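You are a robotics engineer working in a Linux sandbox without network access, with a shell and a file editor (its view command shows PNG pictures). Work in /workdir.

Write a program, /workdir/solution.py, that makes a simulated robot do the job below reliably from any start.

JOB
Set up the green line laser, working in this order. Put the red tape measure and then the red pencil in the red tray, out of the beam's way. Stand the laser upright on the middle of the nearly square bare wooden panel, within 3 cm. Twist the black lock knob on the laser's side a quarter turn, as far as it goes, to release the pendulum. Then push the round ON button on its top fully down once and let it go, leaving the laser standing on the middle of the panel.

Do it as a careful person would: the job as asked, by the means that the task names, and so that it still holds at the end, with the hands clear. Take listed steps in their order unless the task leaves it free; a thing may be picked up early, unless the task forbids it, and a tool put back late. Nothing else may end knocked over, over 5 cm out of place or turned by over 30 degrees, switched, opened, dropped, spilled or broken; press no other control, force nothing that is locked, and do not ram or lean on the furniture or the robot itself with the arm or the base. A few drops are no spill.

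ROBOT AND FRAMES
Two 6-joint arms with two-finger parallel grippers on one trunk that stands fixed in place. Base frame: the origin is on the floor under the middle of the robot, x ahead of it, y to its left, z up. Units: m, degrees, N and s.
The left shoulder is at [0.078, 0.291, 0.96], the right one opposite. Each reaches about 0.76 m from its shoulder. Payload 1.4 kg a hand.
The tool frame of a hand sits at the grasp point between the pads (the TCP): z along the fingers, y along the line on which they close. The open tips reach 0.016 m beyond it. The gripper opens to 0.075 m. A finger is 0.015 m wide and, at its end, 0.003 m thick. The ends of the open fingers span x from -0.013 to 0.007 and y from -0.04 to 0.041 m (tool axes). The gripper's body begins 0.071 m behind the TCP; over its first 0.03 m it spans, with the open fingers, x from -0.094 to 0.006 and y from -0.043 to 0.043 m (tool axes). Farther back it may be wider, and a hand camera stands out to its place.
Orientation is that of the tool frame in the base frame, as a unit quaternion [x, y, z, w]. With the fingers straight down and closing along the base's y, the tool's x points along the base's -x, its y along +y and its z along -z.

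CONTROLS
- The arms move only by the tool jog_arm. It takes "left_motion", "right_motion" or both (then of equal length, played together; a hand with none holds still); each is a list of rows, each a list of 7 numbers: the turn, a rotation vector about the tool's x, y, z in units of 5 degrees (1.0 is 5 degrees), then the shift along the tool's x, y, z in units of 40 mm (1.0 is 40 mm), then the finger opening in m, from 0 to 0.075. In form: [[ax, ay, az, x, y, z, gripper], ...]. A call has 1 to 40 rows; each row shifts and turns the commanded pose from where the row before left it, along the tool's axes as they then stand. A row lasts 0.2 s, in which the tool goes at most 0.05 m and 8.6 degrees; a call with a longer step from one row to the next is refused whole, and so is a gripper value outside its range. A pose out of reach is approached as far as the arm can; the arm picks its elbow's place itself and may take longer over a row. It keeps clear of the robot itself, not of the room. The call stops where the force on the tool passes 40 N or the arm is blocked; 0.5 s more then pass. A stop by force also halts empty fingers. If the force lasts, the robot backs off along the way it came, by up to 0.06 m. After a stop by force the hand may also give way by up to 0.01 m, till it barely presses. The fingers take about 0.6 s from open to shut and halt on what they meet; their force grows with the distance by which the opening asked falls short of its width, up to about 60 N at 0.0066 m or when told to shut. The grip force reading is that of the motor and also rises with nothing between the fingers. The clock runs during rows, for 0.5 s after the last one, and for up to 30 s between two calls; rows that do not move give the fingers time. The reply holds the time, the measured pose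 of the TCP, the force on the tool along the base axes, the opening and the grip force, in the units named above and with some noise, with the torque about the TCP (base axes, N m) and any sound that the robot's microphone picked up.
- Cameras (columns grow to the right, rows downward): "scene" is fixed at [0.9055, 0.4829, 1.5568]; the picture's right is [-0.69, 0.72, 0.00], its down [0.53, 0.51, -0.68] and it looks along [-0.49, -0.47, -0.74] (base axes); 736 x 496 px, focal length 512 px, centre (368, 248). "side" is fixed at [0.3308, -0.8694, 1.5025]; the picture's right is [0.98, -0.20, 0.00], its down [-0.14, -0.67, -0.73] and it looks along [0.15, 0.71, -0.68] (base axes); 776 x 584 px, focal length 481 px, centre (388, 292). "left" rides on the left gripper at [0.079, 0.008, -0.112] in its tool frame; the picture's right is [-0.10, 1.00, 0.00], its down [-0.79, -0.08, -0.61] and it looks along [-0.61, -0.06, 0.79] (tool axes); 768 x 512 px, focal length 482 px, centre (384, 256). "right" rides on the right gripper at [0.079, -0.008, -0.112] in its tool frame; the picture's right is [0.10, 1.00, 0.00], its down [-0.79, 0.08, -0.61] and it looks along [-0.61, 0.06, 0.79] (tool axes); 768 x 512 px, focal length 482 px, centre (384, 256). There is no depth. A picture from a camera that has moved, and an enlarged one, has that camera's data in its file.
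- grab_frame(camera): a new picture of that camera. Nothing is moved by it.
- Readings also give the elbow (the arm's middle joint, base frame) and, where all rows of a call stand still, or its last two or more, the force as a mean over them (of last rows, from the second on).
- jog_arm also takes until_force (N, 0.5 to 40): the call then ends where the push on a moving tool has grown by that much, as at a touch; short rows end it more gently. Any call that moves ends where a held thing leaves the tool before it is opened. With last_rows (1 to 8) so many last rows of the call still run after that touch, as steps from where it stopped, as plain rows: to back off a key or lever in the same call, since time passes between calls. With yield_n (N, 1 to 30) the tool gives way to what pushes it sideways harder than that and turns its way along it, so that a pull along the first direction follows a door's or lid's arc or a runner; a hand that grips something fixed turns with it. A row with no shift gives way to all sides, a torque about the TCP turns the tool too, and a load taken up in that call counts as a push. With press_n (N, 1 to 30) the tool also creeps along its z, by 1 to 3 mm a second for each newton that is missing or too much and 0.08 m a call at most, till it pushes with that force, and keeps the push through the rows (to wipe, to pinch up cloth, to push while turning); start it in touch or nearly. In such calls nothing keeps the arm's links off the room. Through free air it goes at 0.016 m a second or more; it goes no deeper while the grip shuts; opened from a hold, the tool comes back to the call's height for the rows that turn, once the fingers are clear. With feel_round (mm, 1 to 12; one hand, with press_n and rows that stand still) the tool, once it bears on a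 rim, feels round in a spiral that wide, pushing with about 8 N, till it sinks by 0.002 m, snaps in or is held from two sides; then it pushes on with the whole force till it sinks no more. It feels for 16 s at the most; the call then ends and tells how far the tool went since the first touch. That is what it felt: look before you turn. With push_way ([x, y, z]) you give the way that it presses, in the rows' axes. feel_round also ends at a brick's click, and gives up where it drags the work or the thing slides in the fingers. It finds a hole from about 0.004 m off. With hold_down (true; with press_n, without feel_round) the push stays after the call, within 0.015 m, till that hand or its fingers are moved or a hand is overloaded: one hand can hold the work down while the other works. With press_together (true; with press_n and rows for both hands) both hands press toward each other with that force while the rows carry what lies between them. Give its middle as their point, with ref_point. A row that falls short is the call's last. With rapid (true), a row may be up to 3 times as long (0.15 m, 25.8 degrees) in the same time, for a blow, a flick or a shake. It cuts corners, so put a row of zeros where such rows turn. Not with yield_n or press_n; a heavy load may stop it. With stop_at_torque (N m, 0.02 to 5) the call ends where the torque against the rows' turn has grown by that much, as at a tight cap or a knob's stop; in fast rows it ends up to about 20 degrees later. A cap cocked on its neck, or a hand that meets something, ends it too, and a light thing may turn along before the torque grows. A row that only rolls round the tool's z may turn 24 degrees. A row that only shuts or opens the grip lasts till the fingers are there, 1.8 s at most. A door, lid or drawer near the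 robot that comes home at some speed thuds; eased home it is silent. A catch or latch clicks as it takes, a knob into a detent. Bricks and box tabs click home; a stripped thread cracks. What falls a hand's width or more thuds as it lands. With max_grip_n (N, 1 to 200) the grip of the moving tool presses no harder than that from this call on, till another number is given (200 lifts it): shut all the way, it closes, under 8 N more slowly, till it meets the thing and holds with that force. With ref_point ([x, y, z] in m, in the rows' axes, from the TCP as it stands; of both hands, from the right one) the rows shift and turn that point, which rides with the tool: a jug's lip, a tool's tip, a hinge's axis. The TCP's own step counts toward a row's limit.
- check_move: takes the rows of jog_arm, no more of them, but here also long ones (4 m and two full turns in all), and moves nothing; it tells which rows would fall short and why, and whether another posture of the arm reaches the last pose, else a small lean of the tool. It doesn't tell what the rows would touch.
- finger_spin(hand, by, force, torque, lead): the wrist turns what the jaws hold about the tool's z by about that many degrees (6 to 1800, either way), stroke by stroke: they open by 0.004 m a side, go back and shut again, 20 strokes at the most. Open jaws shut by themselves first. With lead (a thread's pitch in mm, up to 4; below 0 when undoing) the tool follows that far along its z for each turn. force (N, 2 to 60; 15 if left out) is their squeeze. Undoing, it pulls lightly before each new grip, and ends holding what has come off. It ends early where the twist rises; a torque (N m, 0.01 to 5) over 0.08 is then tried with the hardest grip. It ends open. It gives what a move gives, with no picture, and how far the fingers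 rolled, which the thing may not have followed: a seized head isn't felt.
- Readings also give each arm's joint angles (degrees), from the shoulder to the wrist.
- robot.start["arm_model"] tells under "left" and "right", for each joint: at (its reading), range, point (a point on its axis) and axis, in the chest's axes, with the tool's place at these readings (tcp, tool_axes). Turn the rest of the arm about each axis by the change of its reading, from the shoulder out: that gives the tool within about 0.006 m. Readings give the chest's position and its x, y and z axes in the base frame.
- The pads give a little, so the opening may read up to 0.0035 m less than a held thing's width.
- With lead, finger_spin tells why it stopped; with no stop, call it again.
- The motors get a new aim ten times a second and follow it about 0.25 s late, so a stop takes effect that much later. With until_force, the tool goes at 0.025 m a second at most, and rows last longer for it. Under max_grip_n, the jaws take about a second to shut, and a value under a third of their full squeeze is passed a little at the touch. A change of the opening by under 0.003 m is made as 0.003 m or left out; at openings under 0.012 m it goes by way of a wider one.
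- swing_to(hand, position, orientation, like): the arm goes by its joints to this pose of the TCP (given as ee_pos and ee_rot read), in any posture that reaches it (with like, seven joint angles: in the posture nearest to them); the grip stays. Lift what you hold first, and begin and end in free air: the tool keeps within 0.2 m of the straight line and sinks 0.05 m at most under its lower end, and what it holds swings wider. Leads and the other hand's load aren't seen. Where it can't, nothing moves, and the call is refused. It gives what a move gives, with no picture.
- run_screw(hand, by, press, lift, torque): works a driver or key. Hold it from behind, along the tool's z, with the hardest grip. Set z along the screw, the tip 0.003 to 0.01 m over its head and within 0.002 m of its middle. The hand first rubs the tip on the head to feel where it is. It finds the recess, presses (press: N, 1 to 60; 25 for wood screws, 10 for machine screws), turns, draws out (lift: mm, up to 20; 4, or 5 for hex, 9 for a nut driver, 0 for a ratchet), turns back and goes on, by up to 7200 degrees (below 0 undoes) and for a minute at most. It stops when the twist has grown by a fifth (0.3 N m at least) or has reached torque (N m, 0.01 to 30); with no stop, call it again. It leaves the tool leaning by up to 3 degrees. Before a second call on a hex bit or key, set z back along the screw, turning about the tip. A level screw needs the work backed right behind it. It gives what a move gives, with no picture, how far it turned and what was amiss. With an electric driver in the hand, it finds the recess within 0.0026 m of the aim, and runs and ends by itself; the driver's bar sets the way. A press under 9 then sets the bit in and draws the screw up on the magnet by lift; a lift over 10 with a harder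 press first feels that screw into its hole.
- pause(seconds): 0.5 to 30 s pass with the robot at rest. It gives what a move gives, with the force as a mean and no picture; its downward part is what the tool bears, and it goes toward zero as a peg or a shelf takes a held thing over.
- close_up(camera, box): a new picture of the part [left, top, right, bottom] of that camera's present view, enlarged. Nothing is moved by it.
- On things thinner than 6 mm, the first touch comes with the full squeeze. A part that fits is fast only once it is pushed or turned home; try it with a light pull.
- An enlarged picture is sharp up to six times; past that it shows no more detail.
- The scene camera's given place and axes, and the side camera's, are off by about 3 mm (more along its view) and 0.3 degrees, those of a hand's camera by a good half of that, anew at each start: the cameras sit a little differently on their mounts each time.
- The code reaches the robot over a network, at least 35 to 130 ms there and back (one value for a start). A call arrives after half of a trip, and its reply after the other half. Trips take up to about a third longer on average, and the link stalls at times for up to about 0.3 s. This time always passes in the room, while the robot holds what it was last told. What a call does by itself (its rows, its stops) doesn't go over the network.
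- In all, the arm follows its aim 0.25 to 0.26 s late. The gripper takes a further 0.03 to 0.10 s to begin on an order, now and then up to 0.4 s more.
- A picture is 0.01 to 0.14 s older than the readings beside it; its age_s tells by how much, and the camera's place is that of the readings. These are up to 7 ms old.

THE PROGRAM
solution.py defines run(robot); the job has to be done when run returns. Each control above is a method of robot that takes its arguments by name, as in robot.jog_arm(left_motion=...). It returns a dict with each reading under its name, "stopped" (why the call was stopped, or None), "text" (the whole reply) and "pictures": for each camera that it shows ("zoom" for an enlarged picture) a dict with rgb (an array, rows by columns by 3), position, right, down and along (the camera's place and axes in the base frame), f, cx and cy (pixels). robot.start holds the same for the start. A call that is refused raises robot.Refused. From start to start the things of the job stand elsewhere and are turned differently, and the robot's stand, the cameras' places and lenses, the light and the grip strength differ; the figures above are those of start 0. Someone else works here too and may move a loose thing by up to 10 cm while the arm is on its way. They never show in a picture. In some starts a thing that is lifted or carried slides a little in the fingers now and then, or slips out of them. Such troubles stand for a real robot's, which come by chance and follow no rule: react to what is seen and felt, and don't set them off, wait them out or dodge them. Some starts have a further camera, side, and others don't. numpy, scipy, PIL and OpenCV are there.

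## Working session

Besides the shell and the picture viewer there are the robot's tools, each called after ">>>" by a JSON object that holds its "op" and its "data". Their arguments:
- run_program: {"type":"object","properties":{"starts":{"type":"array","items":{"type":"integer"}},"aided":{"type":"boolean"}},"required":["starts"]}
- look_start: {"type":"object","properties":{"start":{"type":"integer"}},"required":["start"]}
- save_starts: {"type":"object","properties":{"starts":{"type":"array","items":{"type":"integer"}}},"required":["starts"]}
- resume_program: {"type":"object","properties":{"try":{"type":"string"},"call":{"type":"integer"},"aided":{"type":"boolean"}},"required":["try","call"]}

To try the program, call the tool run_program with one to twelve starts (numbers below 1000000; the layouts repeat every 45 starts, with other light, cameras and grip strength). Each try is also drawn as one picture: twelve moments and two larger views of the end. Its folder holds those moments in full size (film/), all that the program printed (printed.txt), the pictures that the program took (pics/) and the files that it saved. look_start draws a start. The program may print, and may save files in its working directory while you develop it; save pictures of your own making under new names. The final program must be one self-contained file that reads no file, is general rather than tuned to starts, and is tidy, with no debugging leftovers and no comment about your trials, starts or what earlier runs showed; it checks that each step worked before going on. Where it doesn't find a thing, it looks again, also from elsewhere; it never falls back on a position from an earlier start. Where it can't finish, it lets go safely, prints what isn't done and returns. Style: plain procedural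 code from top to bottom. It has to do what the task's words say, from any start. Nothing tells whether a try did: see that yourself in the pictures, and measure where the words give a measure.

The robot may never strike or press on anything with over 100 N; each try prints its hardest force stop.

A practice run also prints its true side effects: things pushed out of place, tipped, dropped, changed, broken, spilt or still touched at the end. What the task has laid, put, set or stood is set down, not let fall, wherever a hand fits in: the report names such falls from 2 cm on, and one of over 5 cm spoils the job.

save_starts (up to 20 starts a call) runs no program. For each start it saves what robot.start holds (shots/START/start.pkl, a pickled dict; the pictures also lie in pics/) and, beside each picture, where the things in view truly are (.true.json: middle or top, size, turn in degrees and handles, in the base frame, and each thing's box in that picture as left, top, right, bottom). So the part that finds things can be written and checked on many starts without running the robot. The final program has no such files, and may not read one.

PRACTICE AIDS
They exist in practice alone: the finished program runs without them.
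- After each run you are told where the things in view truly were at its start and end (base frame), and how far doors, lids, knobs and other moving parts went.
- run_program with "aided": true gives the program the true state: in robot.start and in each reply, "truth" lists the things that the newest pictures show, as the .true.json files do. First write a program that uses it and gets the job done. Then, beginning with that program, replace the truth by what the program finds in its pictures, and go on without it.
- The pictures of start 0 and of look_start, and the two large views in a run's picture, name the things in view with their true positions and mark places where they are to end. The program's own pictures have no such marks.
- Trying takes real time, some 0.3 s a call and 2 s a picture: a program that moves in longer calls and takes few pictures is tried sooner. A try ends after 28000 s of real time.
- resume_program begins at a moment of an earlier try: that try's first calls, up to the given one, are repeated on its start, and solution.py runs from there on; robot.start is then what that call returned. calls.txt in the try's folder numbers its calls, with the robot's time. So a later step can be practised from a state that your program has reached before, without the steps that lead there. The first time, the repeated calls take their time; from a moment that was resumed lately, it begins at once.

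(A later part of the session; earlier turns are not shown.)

```bash
cd /workdir/dev && cat parts/b_see.py parts/c_cloth.py; cat devtail.py
```

```text
# ---------------------------------------------------------------- the things' shapes

def combinations(*values):
    return np.array(list(product(*values)))


def discs(x, y, zs, radius):
    angles = np.radians(np.arange(0, 360, 15))
    return np.array([[x + radius * np.cos(a), y + radius * np.sin(a), z] for z in zs for a in angles])


def rounded_box(half_x, half_y, levels, radius):
    """levels: (height, inset) pairs."""
    angles = np.radians(np.arange(0, 91, 22.5))
    return np.array([[sx * (half_x - radius + (radius - inset) * np.cos(a)),
                      sy * (half_y - radius + (radius - inset) * np.sin(a)), z]
                     for z, inset in levels for a in angles for sx in (1, -1) for sy in (1, -1)])


LASER_LEVELS = [(0.018, 0.0), (0.0873, 0.0), (0.0921, 0.001), (0.0961, 0.0037), (0.0988, 0.0077), (0.0998, 0.0124)]
LASER_MARKS = [
    (discs(0, 0.015, (0.0998, 0.105), 0.0096), (0, 0, 1)),
    (discs(0.012, -0.02, (0.1003,), 0.005), (0, 0, 1)),
    (discs(-0.012, -0.02, (0.1003,), 0.005), (0, 0, 1)),
    (combinations((-0.0286, 0.0286), (-0.0451,), (0.0293, 0.0866)), (0, -1, 0)),
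    (combinations((-0.0197, 0.0197), (0.045, 0.046), (0.0403, 0.0842)), (0, 1, 0)),
    (combinations((0.035,), (-0.0247, 0.0247), (0.046, 0.0736)), (1, 0, 0)),
]
KNOB = shift(0, -0.058, 0.058)
LOCKED, FREE = -45, 45
BUTTON = shift(0, 0.015, 0.105)
LETTERING_SKEW = -3.5
# For each thing: its colour, the convex part that has this colour, marks of other colours on it
# with the way they face, its half extents and height, and the turn after which it looks the same.
THINGS = {
    "tray": SimpleNamespace(colour="red", body=rounded_box(0.125, 0.1, [(0, 0), (0.0465, 0)], 0.0085),
                            marks=[], size=(0.125, 0.1, 0.05), period=180),
    "panel": SimpleNamespace(colour="wood", body=combinations((-0.0894, 0.0894), (-0.0994, 0.0994), (0, 0.0165)),
                             marks=[], size=(0.09, 0.1, PANEL_HEIGHT), period=180),
    "laser": SimpleNamespace(colour="green", body=rounded_box(0.0349, 0.0448, LASER_LEVELS, 0.0125),
                             marks=LASER_MARKS, size=(0.037, 0.047, 0.106), period=360),
    "tape": SimpleNamespace(colour="red", body=discs(0, 0, (0.035,), 0.0238),
                            marks=[], size=(0.035, 0.035, 0.035), period=20),
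    "pencil": SimpleNamespace(colour="red", body=combinations((-0.0775, 0.0775), (-0.0058, 0.0058), (0.0005, 0.007)),
                              marks=[], size=(0.095, 0.006, 0.008), period=180),
}
# Hue, its spread, least saturation, least value, and the mix of r, g and b that measures the colour.
COLOURS = {"red": (-2, 15, 0.36, 0.14, (1, -0.5, -0.5)), "wood": (36, 13, 0.22, 0.25, (0.7, 0.3, -1)),
           "green": (117, 35, 0.22, 0.08, (-0.6, 1, -0.4))}


# ---------------------------------------------------------------- finding things in pictures

def cast_of(picture):
    """The camera's colour cast: the commonest tint in a picture that is mostly grey cloth."""
    colours = cv2.blur(np.asarray(picture["rgb"], np.float32) / 255, (5, 5))[::4, ::4].reshape(-1, 3)
    colours = colours[(colours.max(1) > 0.12) & (colours.max(1) < 0.95)]
    tints = colours / colours.mean(1, keepdims=True)
    cast = np.median(tints, 0)
    for share in (0.7, 0.5, 0.3, 0.2):
        gaps = np.linalg.norm(tints - cast, axis=1)
        cast = tints[gaps <= np.quantile(gaps, share)].mean(0)
    return cast


def view_of(picture, cast=1):
    pose = shift(*picture["position"])
    axes = np.array([picture["right"], picture["down"], picture["along"]]).T
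    pose[:3, :3] = Rotation.from_matrix(axes).as_matrix()
    rgb = cv2.GaussianBlur(np.asarray(picture["rgb"], np.float32) / 255 / cast, (0, 0), 0.7)
    view = SimpleNamespace(rgb=rgb, hsv=cv2.cvtColor(rgb, cv2.COLOR_RGB2HSV), pose=pose, f=picture["f"],
                           centre=np.array([picture["cx"], picture["cy"]]) - 0.5, clear=np.ones(rgb.shape[:2], bool))
    view.raw = np.asarray(picture["rgb"], np.float32) / 255  # dev
    return view


def project(view, points):
    local = (points - view.pose[:3, 3]) @ view.pose[:3, :3]
    return view.centre + view.f * local[..., :2] / np.maximum(local[..., 2:], 0.01)


def on_level(view, pixels, z):
    """Where the rays through these pixels meet the level z."""
    flat = (np.asarray(pixels, float) - view.centre) / view.f
    rays = np.concatenate([flat, np.ones_like(flat[..., :1])], -1) @ view.pose[:3, :3].T
    return view.pose[:3, 3] + rays * (z - view.pose[2, 3]) / np.minimum(rays[..., 2:], -1e-3)


def pixel_size(view, pose):
    return np.linalg.norm(pose[:3, 3] - view.pose[:3, 3]) / view.f


def colour_mask(view, colour, around=None, area=0):
    """Pixels of this colour, cut where it has faded to half, whether into dark or into light.

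    Where an area of it is expected in the mask around, it may be as pale as glare has made it there.
    """
    hue, saturation, value = np.moveaxis(view.hsv, -1, 0)
    middle, spread, least_saturation, least_value, mix = COLOURS[colour]
    tinted = (np.abs(wrapped(hue - middle)) < spread) & (value > least_value)
    if area:
        typical = np.sort((saturation * tinted)[around])[-int(0.6 * area) - 1]
        least_saturation = np.where(around, np.clip(0.6 * typical, 0.12, least_saturation), least_saturation)
    strength = view.rgb @ np.float32(mix)
    nearby = cv2.dilate(strength * (tinted & (saturation > least_saturation)), np.ones((5, 5)))
    return (nearby > 0) & (strength > nearby / 2)


def hull_of(view, pose, points):
    return cv2.convexHull(project(view, placed(pose, points)).astype(np.float32))[:, 0]


def filled(view, pose, points, margin=0):
    """Mask of the pixels that a convex shape covers."""
    mask = np.zeros(view.rgb.shape[:2], np.uint8)
    outline = np.round(np.clip(hull_of(view, pose, points), -1e4, 1e4)).astype(np.int32)
    cv2.fillConvexPoly(mask, outline, 1)
    if margin:
        cv2.polylines(mask, [outline], True, 1, 2 * int(margin) + 1)
    return mask > 0


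def in_sight(view, pixels):
    """Which of these pixels lie in the picture and aren't hidden by the hand."""
    return ndimage.map_coordinates(view.clear, pixels.T[::-1], order=0)


def outline_points(view, mask, pose):
    """Points on the mask's outline, where it runs smoothly, each with its outward normal."""
    rows, columns = np.nonzero(mask[:, 1:] != mask[:, :-1])
    across = np.c_[columns + 0.5, rows]
    rows, columns = np.nonzero(mask[1:] != mask[:-1])
    points = np.r_[across, np.c_[columns, rows + 0.5]]
    down, right = np.gradient(cv2.GaussianBlur(np.float32(~mask), (0, 0), 0.7))
    blur = max(0.0012 / pixel_size(view, pose), 0.7)
    right, down, size = (ndimage.map_coordinates(cv2.GaussianBlur(layer, (0, 0), blur), points.T[::-1], order=1)
                         for layer in (right, down, np.hypot(right, down)))
    length = np.hypot(right, down) + 1e-9
    return np.c_[points, right / length, down / length][in_sight(view, points) & (length > 0.85 * size)]


def along(corner_points, spacing):
    """Evenly spaced points on the line through these corners."""
    lengths = np.r_[0, np.cumsum(np.linalg.norm(np.diff(corner_points, axis=0), axis=1))]
    marks = np.arange(0, lengths[-1] + 1e-9, spacing)
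    return np.array([np.interp(marks, lengths, column) for column in np.transpose(corner_points)]).T


def visible_parts(view, name, pose):
    eye = placed(np.linalg.inv(pose), [view.pose[:3, 3]])[0]
    facing = [points for points, normal in THINGS[name].marks
              if (eye - points[0]) @ normal > 0.15 * np.linalg.norm(eye)]
    return [THINGS[name].body] + facing


def outline_gaps(view, parts, pose, points):
    """Signed distance in pixels from each point to the nearest outline that faces its way."""
    gaps = []
    for part in parts:
        hull = hull_of(view, pose, part).astype(float)
        sides = np.roll(hull, -1, 0) - hull
        normals = sides[:, ::-1] * (1, -1) / (np.linalg.norm(sides, axis=1, keepdims=True) + 1e-9)
        beyond = points[:, :2] @ normals.T - (hull * normals).sum(1)
        facing = points[:, 2:] @ normals.T * (1 if part is parts[0] else -1) > 0.5
        gap = np.where(facing, beyond, -1000).max(1)
        gaps.append(np.where(beyond.max(1) > np.maximum(gap, 0), 1000, gap))
    gaps = np.array(gaps)
    return gaps[np.abs(gaps).argmin(0), np.arange(len(points))]


def fit_outline(view, name, pose, points, freedom, widths=(0.006, 0.002, 0.0006)):
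    """Move the pose till the thing's outlines lie on the points; freedom is its spread on its own six axes."""
    points = points[::len(points) // 350 + 1]
    parts = visible_parts(view, name, pose)
    freedom = np.asarray(freedom, float)
    spread = (np.diag(freedom) @ np.kron(np.eye(2), pose[:3, :3].T))[freedom > 0]

    def residuals(steps, width):
        gaps = outline_gaps(view, parts, nudged(pose, (steps - 1) @ spread), points) / width
        return np.r_[gaps / np.sqrt(1 + gaps ** 2), steps - 1]

    steps = np.ones(len(spread))
    for width in widths:
        pixels = max(width / pixel_size(view, pose), 1.0)
        steps = least_squares(residuals, steps, args=(pixels,), diff_step=1e-3, max_nfev=15, xtol=1e-3).x
    return nudged(pose, (steps - 1) @ spread)


def match_of(view, name, pose, mask, points):
    """0 to 1: how much of the thing's outline is seen, less any colour that spills over it."""
    parts = visible_parts(view, name, pose)
    slack = max(max(0.0012, 0.018 * THINGS[name].size[1]) / pixel_size(view, pose), 1.3)
    hulls = [np.clip(hull_of(view, pose, part), -2000, 3000) for part in parts]
    expected = np.concatenate([along(np.r_[hull, hull[:1]], 2) for hull in hulls])
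    shown = expected[in_sight(view, expected)]
    seen = (cKDTree(points[:, :2]).query(shown)[0] < slack).sum() / max(len(shown), min(len(expected) / 2, 120))
    covered = filled(view, pose, parts[0], slack) & mask
    labels = cv2.connectedComponents(mask.astype(np.uint8))[1]
    touched = np.isin(labels, np.unique(labels[covered]))
    return seen if THINGS[name].marks else seen * (covered.sum() / max(touched.sum(), 1)) ** 2


def outside_tray(view, name, known):
    """Where a thing can be told by its colour, which the tray may share."""
    if name == "pencil" and "tray" in known:
        return ~filled(view, known["tray"], THINGS["tray"].body, 1 + 0.003 / pixel_size(view, known["tray"]))
    return np.ones_like(view.clear)


def lies_over(known, name, x, y):
    """Whether this place is within the outline of the tray or of the panel."""
    return name in known and (np.abs(placed(np.linalg.inv(known[name]), [[x, y, 0]])[0, :2])
                              < THINGS[name].size[:2]).all()


def support_z(known, name, x, y):
    """Height of what a thing stands on at this place."""
    for support, height in (("panel", PANEL_HEIGHT), ("tray", TRAY_FLOOR)):
        if name not in ("panel", "tray") and lies_over(known, support, x, y):
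            return BENCH_Z + height
    return BENCH_Z


def resting(known, name, pose):
    return standing(*pose[:2, 3], support_z(known, name, *pose[:2, 3]), yaw_of(pose))


def leaning(known, pose):
    """Poses in which the laser would lean on the panel's edge near this pose."""
    place = placed(np.linalg.inv(known["panel"]), [pose[:3, 3]])[0, :2]
    beyond = np.abs(place) - THINGS["panel"].size[:2]
    if not -0.025 < beyond.max() < 0.07:
        return []
    if tilt_of(pose) > 5:
        return [pose]
    outward = known["panel"][:3, beyond.argmax()] * np.sign(place[beyond.argmax()])
    return [nudged(upright, np.r_[0, 0, 0, 15 * np.cross((0, 0, 1), outward)])
            for upright in standing(*pose[:2, 3], BENCH_Z + PANEL_HEIGHT / 2, yaw_of(pose) + np.array([0, 180]))]


def brightness_at(view, points):
    return ndimage.map_coordinates(view.rgb.mean(2), project(view, points).T[::-1], order=1)


def lettering_yaw(view, pose):
    """The tape measure's turn, from the way that the lettering runs on its red disc."""
    steps = np.arange(-0.019, 0.0191, 0.0005)
    points = combinations(steps, steps, (0.035,))
    patch = cv2.GaussianBlur(brightness_at(view, placed(pose, points)).reshape(len(steps), -1), (0, 0), 1)
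    edges = np.hypot(*np.gradient(patch)).ravel() * (np.hypot(*points.T[:2]) < 0.018)
    spots = points[edges >= 0.4 * edges.max(), :2]
    spots -= spots.mean(0)
    x, y = np.linalg.eigh(spots.T @ spots)[1][:, 1]
    return yaw_of(pose) + wrapped(2 * (np.degrees(np.arctan2(y, x)) - LETTERING_SKEW)) / 2


def refine(view, name, known, pose, freedom=(0.02, 0.02, 0, 0, 0, 10)):
    """Fit the thing close to where it is expected: (match, pose)."""
    allowed = outside_tray(view, name, known)
    around = filled(view, pose, THINGS[name].body, 0.012 / pixel_size(view, pose)) & allowed
    area = (filled(view, pose, THINGS[name].body) & allowed & view.clear).sum()
    mask = colour_mask(view, THINGS[name].colour, around, area) & allowed
    count, labels = cv2.connectedComponents(mask.astype(np.uint8))
    near = np.bincount(labels[mask & around], minlength=count)
    likely = near > 0.03 * area
    if name == "tape":
        likely &= np.bincount(labels.ravel()) < 2 * area
    mask = likely[labels]
    points = outline_points(view, mask if THINGS[name].marks else ndimage.binary_fill_holes(mask), pose)
    if len(points) < 20:
        return 0.0, pose
    fits = [fit_outline(view, name, pose, points, freedom, widths + (0.002, 0.0006)) for widths in ((), (0.015, 0.005))]
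    match, pose = max(((match_of(view, name, fit, mask, points), fit) for fit in fits), key=first_of)
    return match, standing(*pose[:3, 3], lettering_yaw(view, pose)) if name == "tape" else pose


def search(view, name, known):
    """Fit the thing to each likely patch of its colour: a list of (match, pose), best first."""
    thing = THINGS[name]
    middle_z = (thing.body[:, 2].min() + thing.body[:, 2].max()) / 2
    mask = colour_mask(view, thing.colour) & outside_tray(view, name, known)
    _, labels, stats, middles = cv2.connectedComponentsWithStats(mask.astype(np.uint8))
    found = []
    for label in np.argsort(-stats[1:, cv2.CC_STAT_AREA])[:25] + 1:
        x, y, _ = on_level(view, middles[label], BENCH_Z + middle_z)
        z = support_z(known, name, x, y)
        x, y, _ = on_level(view, middles[label], z + middle_z)
        if x < -0.15 or np.hypot(x, y) > 0.98:
            continue
        guesses = standing(x, y, z, np.arange(0, thing.period, 20))
        areas = [cv2.contourArea(hull_of(view, guess, thing.body)) for guess in guesses]
        if not 0.25 * min(areas) < stats[label, cv2.CC_STAT_AREA] < 1.6 * max(areas):
            continue
        blob = labels == label
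        points = outline_points(view, blob if thing.marks else ndimage.binary_fill_holes(blob), guesses[0])
        if len(points) < 20:
            continue
        rough = [fit_outline(view, name, guess, points[::len(points) // 120 + 1], (0.05, 0.05, 0, 0, 0, 30),
                             (0.015, 0.004)) for guess in guesses]
        rough.sort(key=lambda pose: -match_of(view, name, pose, blob, points))
        fine = [fit_outline(view, name, pose, points, (0.02, 0.02, 0.002, 0, 0, 10)) for pose in rough[:3]]
        found.append(max(((match_of(view, name, pose, blob, points), pose) for pose in fine), key=first_of))
    return sorted(found, key=first_of, reverse=True)


def ridge_in_tray(view, tray):
    """How clearly a ridge like the pencil shows on the tray's floor, where its colour doesn't set it off."""
    floor, rim = (filled(view, tray, rounded_box(0.116, 0.091, [(z, 0)], 0.01)) for z in (TRAY_FLOOR, 0.05))
    usable = ndimage.binary_erosion(floor & rim & view.clear & (view.hsv[..., 1] > 0.3), iterations=2)
    steps = np.arange(-0.13, 0.13, 0.001)
    points = placed(tray, combinations(steps, steps, (TRAY_FLOOR + 0.007,)))
    patch = np.log(brightness_at(view, points) + 0.03).reshape(len(steps), -1)
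    usable = ndimage.map_coordinates(usable, project(view, points).T[::-1], order=0).reshape(patch.shape)
    scores = []
    for angle in np.arange(0, 180, 1.5):
        warp = cv2.getRotationMatrix2D((len(steps) / 2,) * 2, angle, 1)
        turned, valid = (cv2.warpAffine(np.float32(layer), warp, patch.shape) for layer in (patch, usable))
        slopes = cv2.blur(np.clip(np.gradient(turned, axis=1), -0.04, 0.04) * (valid > 0.99), (1, 80)) / 0.04
        rise, fall = (ndimage.maximum_filter1d(sign * slopes, 5) for sign in (1, -1))
        scores.append(np.minimum(rise[:, :-11], fall[:, 11:]).max())
    print('ridge', max(scores))  # dev
    return max(scores)


def fin_angle(view, laser):
    """The turn of the knob's fin from upright, by the way that most edges on it run."""
    steps = np.linspace(-0.01, 0.01, 81)
    points = combinations(steps, (-0.007,), steps)
    along_x, along_z = np.gradient(brightness_at(view, placed(laser @ KNOB, points)).reshape(81, 81))
    strength = np.hypot(along_x, along_z) * (np.hypot(steps[:, None], steps) < 0.008)
    angles = np.arange(-90, 90)
    skew = np.arctan2(-along_z, along_x)[..., None] - np.radians(angles)
    return angles[(strength[..., None] * np.cos(skew) ** 60).sum((0, 1)).argmax()]


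def lamp_is_lit(view, laser):
    """Whether the power lamp is much brighter than the dark lamp beside it."""
    lamp, other = (np.median(brightness_at(view, placed(laser, discs(x, -0.02, (0.1003,), 0.0015))))
                   for x in (-0.012, 0.012))
    print('lamp', round(lamp, 2), round(other, 2))  # dev
    return lamp > 1.5 * other


# ---------------------------------------------------------------- placing a camera by the cloth's pattern

CELL = 0.001
MAP_CORNER = np.array([-0.3, -1.1])
MAP_CELLS = (1500, 2000)


def lens_of(view):
    return np.array([[view.f, 0, view.centre[0]], [0, view.f, view.centre[1]], [0, 0, 1]])


def cell_place(cells):
    flat = MAP_CORNER + CELL * np.asarray(cells, float)
    return np.concatenate([flat, np.full_like(flat[..., :1], BENCH_Z)], -1)


def pattern_of(view, corner, size):
    """The cloth's fine pattern, as seen from straight above, in a window of the map; and where it is seen."""
    to_ray = np.c_[[0, CELL, 0], [CELL, 0, 0], cell_place(corner) - view.pose[:3, 3]]
    warp = lens_of(view) @ view.pose[:3, :3].T @ to_ray
    grey = np.float32(view.clear & (view.hsv[..., 1] < 0.3))
    layers = np.dstack([np.log(view.rgb.mean(2) + 0.03), grey])
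    layers = cv2.warpPerspective(layers, warp, size[::-1], flags=cv2.INTER_LINEAR | cv2.WARP_INVERSE_MAP)
    seen = cv2.erode(np.float32(layers[..., 1] > 0.5), np.ones((5, 5)))
    fine, coarse = (cv2.GaussianBlur(layers[..., 0] * seen, (0, 0), width)
                    / (cv2.GaussianBlur(seen, (0, 0), width) + 1e-4) for width in (1.2, 5))
    pattern = (fine - coarse) * seen
    return pattern / (np.sqrt(cv2.GaussianBlur(pattern ** 2, (0, 0), 6)) + 0.01), seen


def map_cloth(job):
    """Map the cloth round the things from enlarged parts of the scene camera's view."""
    view = view_of(job.robot.start["pictures"]["scene"])
    height, width = view.clear.shape
    total, count = np.zeros((2,) + MAP_CELLS, np.float32)
    for left, top in product(range(4), repeat=2):
        box = np.array([left * width, top * height, (left + 1) * width, (top + 1) * height]) // 4
        places = on_level(view, combinations(np.linspace(*box[::2], 4), np.linspace(*box[1::2], 4), [0])[:, :2], BENCH_Z)
        if min(np.linalg.norm(places - pose[:3, 3], axis=1).min() for pose in job.known.values()) < 0.2:
            picture = job.robot.close_up(camera="scene", box=box.tolist())["pictures"]["zoom"]
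            part = view_of(picture, job.casts["scene"])
            pattern, seen = pattern_of(part, (0, 0), MAP_CELLS)
            total += pattern
            count += seen
    job.cloth = total / np.maximum(count, 1)


def peak_of(scores):
    """(score, place to a fraction of a cell) of the highest score, which may not lie on the rim."""
    i, j = np.unravel_index(scores.argmax(), scores.shape)
    if min(i, j) == 0 or max(i, j) == len(scores) - 1:
        return 0.0, None
    before, after = scores[[i - 1, i], [j, j - 1]], scores[[i + 1, i], [j, j + 1]]
    return scores[i, j], (i, j) + (before - after) / (2 * (before + after - 2 * scores[i, j]) - 1e-9)


def locate(cloth, view):
    """Correct the view's pose by matching patches of the cloth with the map: the number that agree, or 0."""
    for reach, half, slack in ((55, 24, 3.0), (6, 16, 1.2)):
        ahead = on_level(view, view.centre, BENCH_Z) - view.pose[:3, 3]
        middle = view.pose[:3, 3] + ahead * min(1, 0.3 / np.linalg.norm(ahead))
        corner = np.clip((middle[:2] - MAP_CORNER) // CELL - 300, 90, np.subtract(MAP_CELLS, 690)).astype(int)
        pattern, seen = pattern_of(view, corner, (600, 600))
        pixels, places = [], []
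        for i, j in product(range(half, 600 - half, 16), repeat=2):
            patch = np.s_[i - half:i + half, j - half:j + half]
            if seen[patch].mean() < 0.8:
                continue
            top, left = corner + (i, j) - half - reach
            around = cloth[top:top + 2 * (half + reach), left:left + 2 * (half + reach)]
            score, offset = peak_of(cv2.matchTemplate(around, pattern[patch], cv2.TM_CCOEFF_NORMED))
            if score > 0.4:
                pixels.append(project(view, cell_place(corner + (i, j))))
                places.append(cell_place(corner + (i, j) + offset - reach))
        if len(places) < 20:
            return 0
        pixels, places = np.array(pixels), np.array(places)
        agree = cv2.findHomography(places[:, :2], pixels, cv2.RANSAC, slack)[1].ravel() > 0
        if agree.sum() < 15 or np.linalg.eigvalsh(np.cov(places[agree, :2].T))[0] < 0.012 ** 2:
            return 0
        guess = np.linalg.inv(view.pose)
        _, turned, moved = cv2.solvePnP(places[agree], pixels[agree], lens_of(view), None,
                                        cv2.Rodrigues(guess[:3, :3])[0], guess[:3, 3:].copy(), True)
        view.pose = np.linalg.inv(nudged(shift(*moved.ravel()), np.r_[0, 0, 0, np.degrees(turned.ravel())]))
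    print('  located', agree.sum(), 'of', len(agree))  # dev
    return agree.sum()


# ---- development logging ----
import pickle as _pickle, builtins as _b, traceback as _tb
np.set_printoptions(suppress=True, linewidth=200, precision=4)
_state = SimpleNamespace(w=None, f=None, n=0, lags=[])
def print(*a):
    if _state.f is None: _state.f = open('dev.txt', 'w')
    _b.print('[%d]' % (len(_state.w.log) - 1), *a, file=_state.f, flush=True)
def debug_view(view, name, pose, extra=()):
    im = np.ascontiguousarray((np.clip(view.rgb, 0, 1) ** 0.8 * 255).astype(np.uint8)[..., ::-1])
    im[~view.clear] = im[~view.clear] // 2 + np.uint8([40, 0, 0])
    for part in (visible_parts(view, name, pose) if name else []) + list(extra):
        cv2.polylines(im, [np.clip(hull_of(view, pose, part), -5000, 5000).round().astype(np.int32)], True, (0, 255, 255), 1)
    _state.n += 1
    cv2.imwrite('v%03d_%02d_%s.jpg' % (len(_state.w.log) - 1, _state.n, name), im)
_refine = refine
def refine(view, name, known, pose, *a):
    m, p = _refine(view, name, known, pose, *a)
    debug_view(view, name, p)
    _pickle.dump(dict(png=cv2.imencode('.png', (view.raw * 255).round().astype(np.uint8))[1], clear=np.packbits(view.clear), pose=view.pose, f=view.f,
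                      centre=view.centre, name=name, known=dict(known), prior=pose, args=a, out=(m, p)), open('r%03d_%02d.pkl' % (len(_state.w.log) - 1, _state.n), 'wb'))
    return m, p
class _Log:
    def __init__(self, robot):
        self._r = robot; self.Refused = robot.Refused; self.start = robot.start; self.log = []
        if round(robot.start['left_ee_pos'][0] * 1e4) % 2: self.start = dict(robot.start, pictures={c: p for c, p in robot.start['pictures'].items() if c != 'side'})
        self._add('start', {}, robot.start)
    def _add(self, name, kw, r):
        rr = {k: v for k, v in r.items() if k != 'pictures'}
        rr['pictures'] = {c: {a: b for a, b in p.items() if a != 'rgb'} for c, p in r.get('pictures', {}).items()}
        self.log.append((name, kw, rr))
    def __getattr__(self, name):
        f = getattr(self._r, name)
        def g(**kw):
            try:
                r = f(**kw)
            except self.Refused as e:
                self.log.append((name, kw, {'refused': str(e), 'pictures': {}})); raise
            self._add(name, kw, r)
            return r
        return g
_run = run
def run(robot):
    _state.w = w = _Log(robot); _state.f = None
    try:
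        _run(w)
    except Exception:
        print(_tb.format_exc()); _b.print(_tb.format_exc()[-300:])
    finally:
        _pickle.dump(_state.lags, open('lags.pkl', 'wb'))
        _pickle.dump(w.log, open('log.pkl', 'wb'))
```

>>> {"op": "run_program", "data": {"starts": [163,165,167,168,169,170]}}

```text
start 163: the program ran to its end; ended at 269 s after 194 calls; force stops 0; side effects: none; picture: runs/025_start163/film.png
truly, at the start (base frame, m): tape measure middle [0.555, -0.309, 0.737], turned 41.0 degrees; coffee pod tray middle [0.503, -0.498, 0.745], turned 170.0 degrees; carpenter's pencil middle [0.435, -0.226, 0.724], turned -103.0 degrees; line laser middle [0.415, 0.213, 0.77], turned -11.0 degrees; bare wood panel middle [0.5, -0.029, 0.729], turned -89.0 degrees; laser pendulum lock middle [0.405, 0.16, 0.778], turned to 0.0 degrees (shut 0.0, open 90.0); line laser power button middle [0.418, 0.228, 0.822], slid to -0.0 (shut 0.0, open 0.004)
truly, at the end (base frame, m): tape measure middle [0.449, -0.466, 0.741], turned 5.0 degrees; coffee pod tray middle [0.504, -0.502, 0.745], turned 170.0 degrees; carpenter's pencil middle [0.489, -0.522, 0.728], turned -175.0 degrees; line laser middle [0.499, -0.022, 0.788], turned -128.0 degrees; bare wood panel middle [0.5, -0.029, 0.729], turned -89.0 degrees; laser pendulum lock middle [0.456, 0.011, 0.796], turned to 90.0 degrees (shut 0.0, open 90.0); line laser power button middle [0.51, -0.032, 0.84], slid to -0.0 (shut 0.0, open 0.004)
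truly, parts that move: laser pendulum lock turns from 0 (shut) to 90 (open) degrees: 0 at the start, 0 to 90 on the way, 90 at the end; line laser power button slides from 0 (shut) to 4 (open) mm: -0 at the start, -0 to 4 on the way, -0 at the end; cordless orbital sander switch turns from 0 (shut) to 50 (open) degrees: -0 at the start, -0 to -0 on the way, -0 at the end; cordless orbital sander dust fan turns from 0 (shut) to 360 (open) degrees: 0 at the start, 0 to 0 on the way, 0 at the end; drywall screw slides from 0 (shut) to 21 (open) mm: 0 at the start, 0 to 21 on the way, 21 at the end; battery pack test button slides from 0 (shut) to 4 (open) mm: -0 at the start, -0 to -0 on the way, -0 at the end; battery pack release latch turns from 0 (shut) to 14 (open) degrees: -0 at the start, -0 to -0 on the way, -0 at the end; cordless drill driver trigger slides from 0 (shut) to 8 (open) mm: -0 at the start, -0 to -0 on the way, -0 at the end

start 165: the program ran to its end; ended at 273 s after 200 calls; force stops 0; side effects: none; picture: runs/025_start165/film.png
truly, at the start (base frame, m): tape measure middle [0.471, -0.312, 0.737], turned -137.0 degrees; coffee pod tray middle [0.472, -0.511, 0.745], turned -174.0 degrees; carpenter's pencil middle [0.437, -0.182, 0.724], turned 2.0 degrees; line laser middle [0.528, 0.178, 0.77], turned 16.0 degrees; bare wood panel middle [0.453, -0.041, 0.729], turned -76.0 degrees; laser pendulum lock middle [0.543, 0.126, 0.778], turned to 0.0 degrees (shut 0.0, open 90.0); line laser power button middle [0.524, 0.192, 0.822], slid to -0.0 (shut 0.0, open 0.004); drywall screw middle [0.675, -0.19, 0.78], slid to 0.0 (shut 0.0, open 0.021); drywall screw middle [0.675, -0.27, 0.78], slid to 0.0 (shut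 0.0, open 0.021); drywall screw middle [0.675, -0.11, 0.78], slid to 0.0 (shut 0.0, open 0.021); cordless orbital sander switch middle [0.64, 0.11, 0.786], turned to -0.0 degrees (shut 0.0, open 50.0); battery pack release latch middle [0.652, -0.379, 0.75], turned to -0.0 degrees (shut 0.0, open 14.0)
truly, at the end (base frame, m): tape measure middle [0.536, -0.529, 0.741], turned -99.0 degrees; coffee pod tray middle [0.472, -0.511, 0.745], turned -174.0 degrees; carpenter's pencil middle [0.475, -0.475, 0.728], turned 6.0 degrees; line laser middle [0.455, -0.038, 0.788], turned -61.0 degrees; bare wood panel middle [0.453, -0.041, 0.729], turned -76.0 degrees; laser pendulum lock middle [0.407, -0.065, 0.796], turned to 90.0 degrees (shut 0.0, open 90.0); line laser power button middle [0.468, -0.031, 0.84], slid to -0.0 (shut 0.0, open 0.004)
truly, parts that move: laser pendulum lock turns from 0 (shut) to 90 (open) degrees: 0 at the start, 0 to 90 on the way, 90 at the end; line laser power button slides from 0 (shut) to 4 (open) mm: -0 at the start, -0 to 4 on the way, -0 at the end; drywall screw slides from 0 (shut) to 21 (open) mm: 0 at the start, 0 to 21 on the way, 0 at the end; cordless orbital sander switch turns from 0 (shut) to 50 (open) degrees: -0 at the start, -0 to -0 on the way, -0 at the end; battery pack release latch turns from 0 (shut) to 14 (open) degrees: -0 at the start, -0 to -0 on the way, -0 at the end; cordless orbital sander dust fan turns from 0 (shut) to 360 (open) degrees: 0 at the start, 0 to 0 on the way, 0 at the end; battery pack test button slides from 0 (shut) to 4 (open) mm: -0 at the start, -0 to -0 on the way, -0 at the end; cordless drill driver trigger slides from 0 (shut) to 8 (open) mm: -0 at the start, -0 to -0 on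 the way, -0 at the end

start 167: the program ran to its end; ended at 240 s after 187 calls; force stops 0; side effects: none; picture: runs/025_start167/film.png
truly, at the start (base frame, m): tape measure middle [0.611, -0.272, 0.737], turned -68.0 degrees; coffee pod tray middle [0.5, -0.503, 0.745], turned -48.0 degrees; carpenter's pencil middle [0.441, -0.225, 0.724], turned 20.0 degrees; line laser middle [0.572, 0.233, 0.77], turned -69.0 degrees; bare wood panel middle [0.497, -0.051, 0.729], turned -15.0 degrees; laser pendulum lock middle [0.521, 0.213, 0.778], turned to 0.0 degrees (shut 0.0, open 90.0); line laser power button middle [0.586, 0.238, 0.822], slid to -0.0 (shut 0.0, open 0.004); cordless orbital sander switch middle [0.69, 0.11, 0.786], turned to -0.0 degrees (shut 0.0, open 50.0)
truly, at the end (base frame, m): tape measure middle [0.549, -0.512, 0.741], turned -77.0 degrees; coffee pod tray middle [0.499, -0.504, 0.745], turned -48.0 degrees; carpenter's pencil middle [0.486, -0.532, 0.728], turned -48.0 degrees; line laser middle [0.497, -0.048, 0.788], turned -128.0 degrees; bare wood panel middle [0.497, -0.051, 0.729], turned -15.0 degrees; laser pendulum lock middle [0.454, -0.014, 0.796], turned to 90.0 degrees (shut 0.0, open 90.0); line laser power button middle [0.508, -0.057, 0.84], slid to -0.0 (shut 0.0, open 0.004)
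truly, parts that move: laser pendulum lock turns from 0 (shut) to 90 (open) degrees: 0 at the start, 0 to 90 on the way, 90 at the end; line laser power button slides from 0 (shut) to 4 (open) mm: -0 at the start, -0 to 4 on the way, -0 at the end; cordless orbital sander switch turns from 0 (shut) to 50 (open) degrees: -0 at the start, -0 to -0 on the way, -0 at the end; cordless orbital sander dust fan turns from 0 (shut) to 360 (open) degrees: 0 at the start, 0 to 0 on the way, 0 at the end; drywall screw slides from 0 (shut) to 21 (open) mm: 0 at the start, 0 to 21 on the way, 0 at the end; battery pack test button slides from 0 (shut) to 4 (open) mm: -0 at the start, -0 to -0 on the way, -0 at the end; battery pack release latch turns from 0 (shut) to 14 (open) degrees: -0 at the start, -0 to -0 on the way, -0 at the end; cordless drill driver trigger slides from 0 (shut) to 8 (open) mm: -0 at the start, -0 to -0 on the way, -0 at the end

start 168: the program ran to its end; ended at 247 s after 173 calls; force stops 0; side effects: none; picture: runs/025_start168/film.png
truly, at the start (base frame, m): tape measure middle [0.436, -0.123, 0.737], turned -111.0 degrees; coffee pod tray middle [0.468, -0.437, 0.745], turned 123.0 degrees; carpenter's pencil middle [0.55, -0.135, 0.724], turned -67.0 degrees; line laser middle [0.391, 0.268, 0.77], turned 98.0 degrees; bare wood panel middle [0.46, 0.065, 0.729], turned -92.0 degrees; laser pendulum lock middle [0.445, 0.276, 0.778], turned to 0.0 degrees (shut 0.0, open 90.0); line laser power button middle [0.376, 0.266, 0.822], slid to -0.0 (shut 0.0, open 0.004); drywall screw middle [0.675, -0.09, 0.78], slid to 0.0 (shut 0.0, open 0.021); drywall screw middle [0.675, -0.17, 0.78], slid to 0.0 (shut 0.0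, open 0.021); drywall screw middle [0.675, -0.01, 0.78], slid to 0.0 (shut 0.0, open 0.021); cordless orbital sander switch middle [0.64, 0.21, 0.786], turned to -0.0 degrees (shut 0.0, open 50.0); battery pack release latch middle [0.652, -0.278, 0.75], turned to -0.0 degrees (shut 0.0, open 14.0)
truly, at the end (base frame, m): tape measure middle [0.514, -0.459, 0.741], turned -86.0 degrees; coffee pod tray middle [0.468, -0.437, 0.745], turned 124.0 degrees; carpenter's pencil middle [0.446, -0.467, 0.728], turned -72.0 degrees; line laser middle [0.465, 0.064, 0.788], turned -38.0 degrees; bare wood panel middle [0.46, 0.065, 0.729], turned -92.0 degrees; laser pendulum lock middle [0.432, 0.021, 0.796], turned to 90.0 degrees (shut 0.0, open 90.0); line laser power button middle [0.474, 0.075, 0.84], slid to -0.0 (shut 0.0, open 0.004)
truly, parts that move: laser pendulum lock turns from 0 (shut) to 90 (open) degrees: 0 at the start, 0 to 90 on the way, 90 at the end; line laser power button slides from 0 (shut) to 4 (open) mm: -0 at the start, -0 to 4 on the way, -0 at the end; drywall screw slides from 0 (shut) to 21 (open) mm: 0 at the start, 0 to 21 on the way, 0 at the end; cordless orbital sander switch turns from 0 (shut) to 50 (open) degrees: -0 at the start, -0 to -0 on the way, -0 at the end; battery pack release latch turns from 0 (shut) to 14 (open) degrees: -0 at the start, -0 to -0 on the way, -0 at the end; cordless orbital sander dust fan turns from 0 (shut) to 360 (open) degrees: 0 at the start, 0 to 0 on the way, 0 at the end; battery pack test button slides from 0 (shut) to 4 (open) mm: -0 at the start, -0 to -0 on the way, -0 at the end; cordless drill driver trigger slides from 0 (shut) to 8 (open) mm: -0 at the start, -0 to -0 on the way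, -0 at the end

start 169: the program ran to its end; ended at 240 s after 170 calls; force stops 0; side effects: none; picture: runs/025_start169/film.png
truly, at the start (base frame, m): tape measure middle [0.487, -0.215, 0.737], turned -158.0 degrees; coffee pod tray middle [0.465, -0.431, 0.745], turned -24.0 degrees; carpenter's pencil middle [0.396, -0.187, 0.724], turned 107.0 degrees; line laser middle [0.414, 0.229, 0.77], turned -55.0 degrees; bare wood panel middle [0.461, 0.043, 0.729], turned -91.0 degrees; laser pendulum lock middle [0.37, 0.198, 0.778], turned to 0.0 degrees (shut 0.0, open 90.0); line laser power button middle [0.426, 0.237, 0.822], slid to -0.0 (shut 0.0, open 0.004); cordless orbital sander switch middle [0.64, 0.16, 0.786], turned to -0.0 degrees (shut 0.0, open 50.0)
truly, at the end (base frame, m): tape measure middle [0.515, -0.413, 0.741], turned -143.0 degrees; coffee pod tray middle [0.465, -0.431, 0.745], turned -24.0 degrees; carpenter's pencil middle [0.445, -0.451, 0.728], turned 142.0 degrees; line laser middle [0.462, 0.043, 0.788], turned -54.0 degrees; bare wood panel middle [0.461, 0.043, 0.729], turned -91.0 degrees; laser pendulum lock middle [0.418, 0.011, 0.796], turned to 90.0 degrees (shut 0.0, open 90.0); line laser power button middle [0.474, 0.052, 0.84], slid to -0.0 (shut 0.0, open 0.004)
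truly, parts that move: laser pendulum lock turns from 0 (shut) to 90 (open) degrees: 0 at the start, 0 to 90 on the way, 90 at the end; line laser power button slides from 0 (shut) to 4 (open) mm: -0 at the start, -0 to 4 on the way, -0 at the end; cordless orbital sander switch turns from 0 (shut) to 50 (open) degrees: -0 at the start, -0 to -0 on the way, -0 at the end; cordless orbital sander dust fan turns from 0 (shut) to 360 (open) degrees: 0 at the start, 0 to 0 on the way, 0 at the end; drywall screw slides from 0 (shut) to 21 (open) mm: 0 at the start, 0 to 21 on the way, 21 at the end; battery pack test button slides from 0 (shut) to 4 (open) mm: -0 at the start, -0 to -0 on the way, -0 at the end; battery pack release latch turns from 0 (shut) to 14 (open) degrees: -0 at the start, -0 to -0 on the way, -0 at the end; cordless drill driver trigger slides from 0 (shut) to 8 (open) mm: -0 at the start, -0 to -0 on the way, -0 at the end

start 170: the program ran to its end; ended at 343 s after 237 calls; force stops 0; side effects: none; picture: runs/025_start170/film.png
truly, at the start (base frame, m): tape measure middle [0.507, -0.309, 0.737], turned -163.0 degrees; coffee pod tray middle [0.563, -0.543, 0.745], turned 162.0 degrees; carpenter's pencil middle [0.55, -0.207, 0.724], turned -171.0 degrees; line laser middle [0.499, 0.136, 0.77], turned 79.0 degrees; bare wood panel middle [0.561, -0.045, 0.729], turned 88.0 degrees; laser pendulum lock middle [0.552, 0.125, 0.778], turned to 0.0 degrees (shut 0.0, open 90.0); line laser power button middle [0.484, 0.139, 0.822], slid to -0.0 (shut 0.0, open 0.004)
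truly, at the end (base frame, m): tape measure middle [0.532, -0.508, 0.741], turned 177.0 degrees; coffee pod tray middle [0.562, -0.545, 0.745], turned 162.0 degrees; carpenter's pencil middle [0.539, -0.578, 0.728], turned 162.0 degrees; line laser middle [0.563, -0.045, 0.788], turned -113.0 degrees; bare wood panel middle [0.561, -0.045, 0.729], turned 88.0 degrees; laser pendulum lock middle [0.513, -0.024, 0.796], turned to 90.0 degrees (shut 0.0, open 90.0); line laser power button middle [0.577, -0.051, 0.84], slid to -0.0 (shut 0.0, open 0.004)
truly, parts that move: laser pendulum lock turns from 0 (shut) to 90 (open) degrees: 0 at the start, 0 to 90 on the way, 90 at the end; line laser power button slides from 0 (shut) to 4 (open) mm: -0 at the start, -0 to 4 on the way, -0 at the end; cordless orbital sander switch turns from 0 (shut) to 50 (open) degrees: -0 at the start, -0 to -0 on the way, -0 at the end; cordless orbital sander dust fan turns from 0 (shut) to 360 (open) degrees: 0 at the start, 0 to 0 on the way, 0 at the end; drywall screw slides from 0 (shut) to 21 (open) mm: 0 at the start, 0 to 21 on the way, 0 at the end; battery pack test button slides from 0 (shut) to 4 (open) mm: -0 at the start, -0 to -0 on the way, -0 at the end; battery pack release latch turns from 0 (shut) to 14 (open) degrees: -0 at the start, -0 to -0 on the way, -0 at the end; cordless drill driver trigger slides from 0 (shut) to 8 (open) mm: -0 at the start, -0 to -0 on the way, -0 at the end
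```

```bash
cd /workdir/dev && export OMP_NUM_THREADS=1 && python an.py 25; ls ../runs | head -20; ls ../runs/001_* | head -20; grep -l "drywall" -r ../runs/00[1-3]_*/ --include=*.txt | head
```

```text
== 025_start163
   [74] confirm pencil f482 0.0 [ 0. -0. 0. 0.] [ 0.4358 -0.2184] 0.72 76.6
   [76] failure noted
   [78] confirm pencil f2820 0.0 [-0. 0. 0. 0.] [ 0.4358 -0.2184] 0.72 76.6
   [138] hold 0.48 [-0.1 -0.2 -0.1 -0. 0.1 -0.3] 0.0698
   tar1.0/0.5 per0.8/0.4 per0.9/0.5 r0.97 c254 lal1.1/0.5 c3 twl0.1 -45 45 c5 prr0.9 pT/-3.7 p1/-4.0 c5
== 025_start165
   [60] confirm tray f920 0.36 [ 0.2 -0.3 -0.2 -0.1] [ 0.4976 -0.5291] 0.7206 95.8
   [62] down [ 4.7 -1.9 7.1 -0.6 -1.3 -0. ] [-3.6, 1.7, 4.4] 0.0672
   [120] hold 0.81 [ 0. -0.6 -4. -0.9 -0.1 0.5] 0.0696
   tar1.0/0.5 per0.5/0.2 r1.00 c230 lal2.9/0.3 c3 lar1.3/0.3 c3 twr0.5 -45 45 c4 prr0.5 pT/-2.6 p1/-3.1 c4
== 025_start167
   [16] confirm panel f802 1.0 [ -1.5 -14.3 0. 0.1] [ 0.4928 -0.0565] 0.7172 -14.9
   [16] confirm laser f635 0.88 [ 2.7 19.7 -0.8 -0.2] [0.5702 0.2424] 0.7204 -68.9
   [16] confirm tape f802 1.0 [ -2. -12.3 0. 1.9] [ 0.6068 -0.2753] 0.7203 -67.1
   [53] confirm tape f482 1.0 [ -1. -53.4 0. -0. ] [ 0.608 -0.3163] 0.7237 -69.2
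   [55] failure noted
   [107] miss [ 3. 3.9 -0.9 0.7 0.3 0.2] 23
   [110] confirm laser f3182 0.85 [ 6.1 14. 3.1 -0.6] [0.5735 0.2367] 0.7244 -69.2
   [156] turned [-1.8 -4.4 5.7 -0.3 0.1 -0.3] 0.0075 [-4.3, 3.2, 4.8] [-0.15, 0.27, -0.05]
   side tar0.5/0.3 tar1.1/0.7 per0.8/0.4 r1.00 c290 lal0.4/0.1 c2 twl0.1 -44 45 c3 prr0.6 pT/-3.3 p1/-4.0 c3
== 025_start168
   [16] confirm tray f802 1.0 [-4.8 12.7 0. -0.3] [ 0.4622 -0.4345] 0.7199 123.2
   side tar0.4/0.3 per1.9/1.4 r1.00 c217 lal1.3/0.0 c4 twr0.6 -45 45 c6 prl0.2 pT/-3.2 p1/-3.7 c6
== 025_start169
   [65] confirm pencil f3199 0.34 [ 0.2 -0.5 0. 0. ] [ 0.395 -0.1969] 0.72 106.9
   tar0.7/0.3 per0.7/0.3 r1.00 c190 lal0.9/0.2 c3 twr0.5 -45 45 c2 prl0.2 pT/-3.8 p1/-4.3 c2
== 025_start170
   [50] confirm tape f482 0.78 [ 0.1 -0.3 0. 1.4] [ 0.5074 -0.309 ] 0.7216 17.1
   [59] down [ 6. -2.5 8.2 -0.7 -1.3 -0.3] [-2.1, 0.1, 4.0] 0.0673
   [117] hold 0.39 [-0. 0.9 0.2 0.9 -0. -0.2] 0.07
   [144] BLOCKED [17.9 -5.2 2.6]
   [173] hold 0.98 [-1. 2.1 -3.8 0. 0.6 0.1] 0.07
   [174] BLOCKED [14.5 5.5 8.4]
   tar0.7/0.2 per1.4/0.4 r1.00 c188 lal3.7/0.5 c4 lal3.6/1.1 c4 lar0.9/0.6 c3 twl0.0 -45 44 c5 prr1.3 pT/-4.1 p1/-4.8 c5
004_start45
005_start45
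006_start45
007_start1
007_start2
007_start45
008_start45
009_start45
010_start45
011_start1
011_start45
012_start104
012_start119
012_start93
012_start94
013_start104
013_start126
013_start127
013_start93
014_start110ls: cannot access '../runs/001_*': No such file or directory
grep: ../runs/00[1-3]_*/: No such file or directory
```

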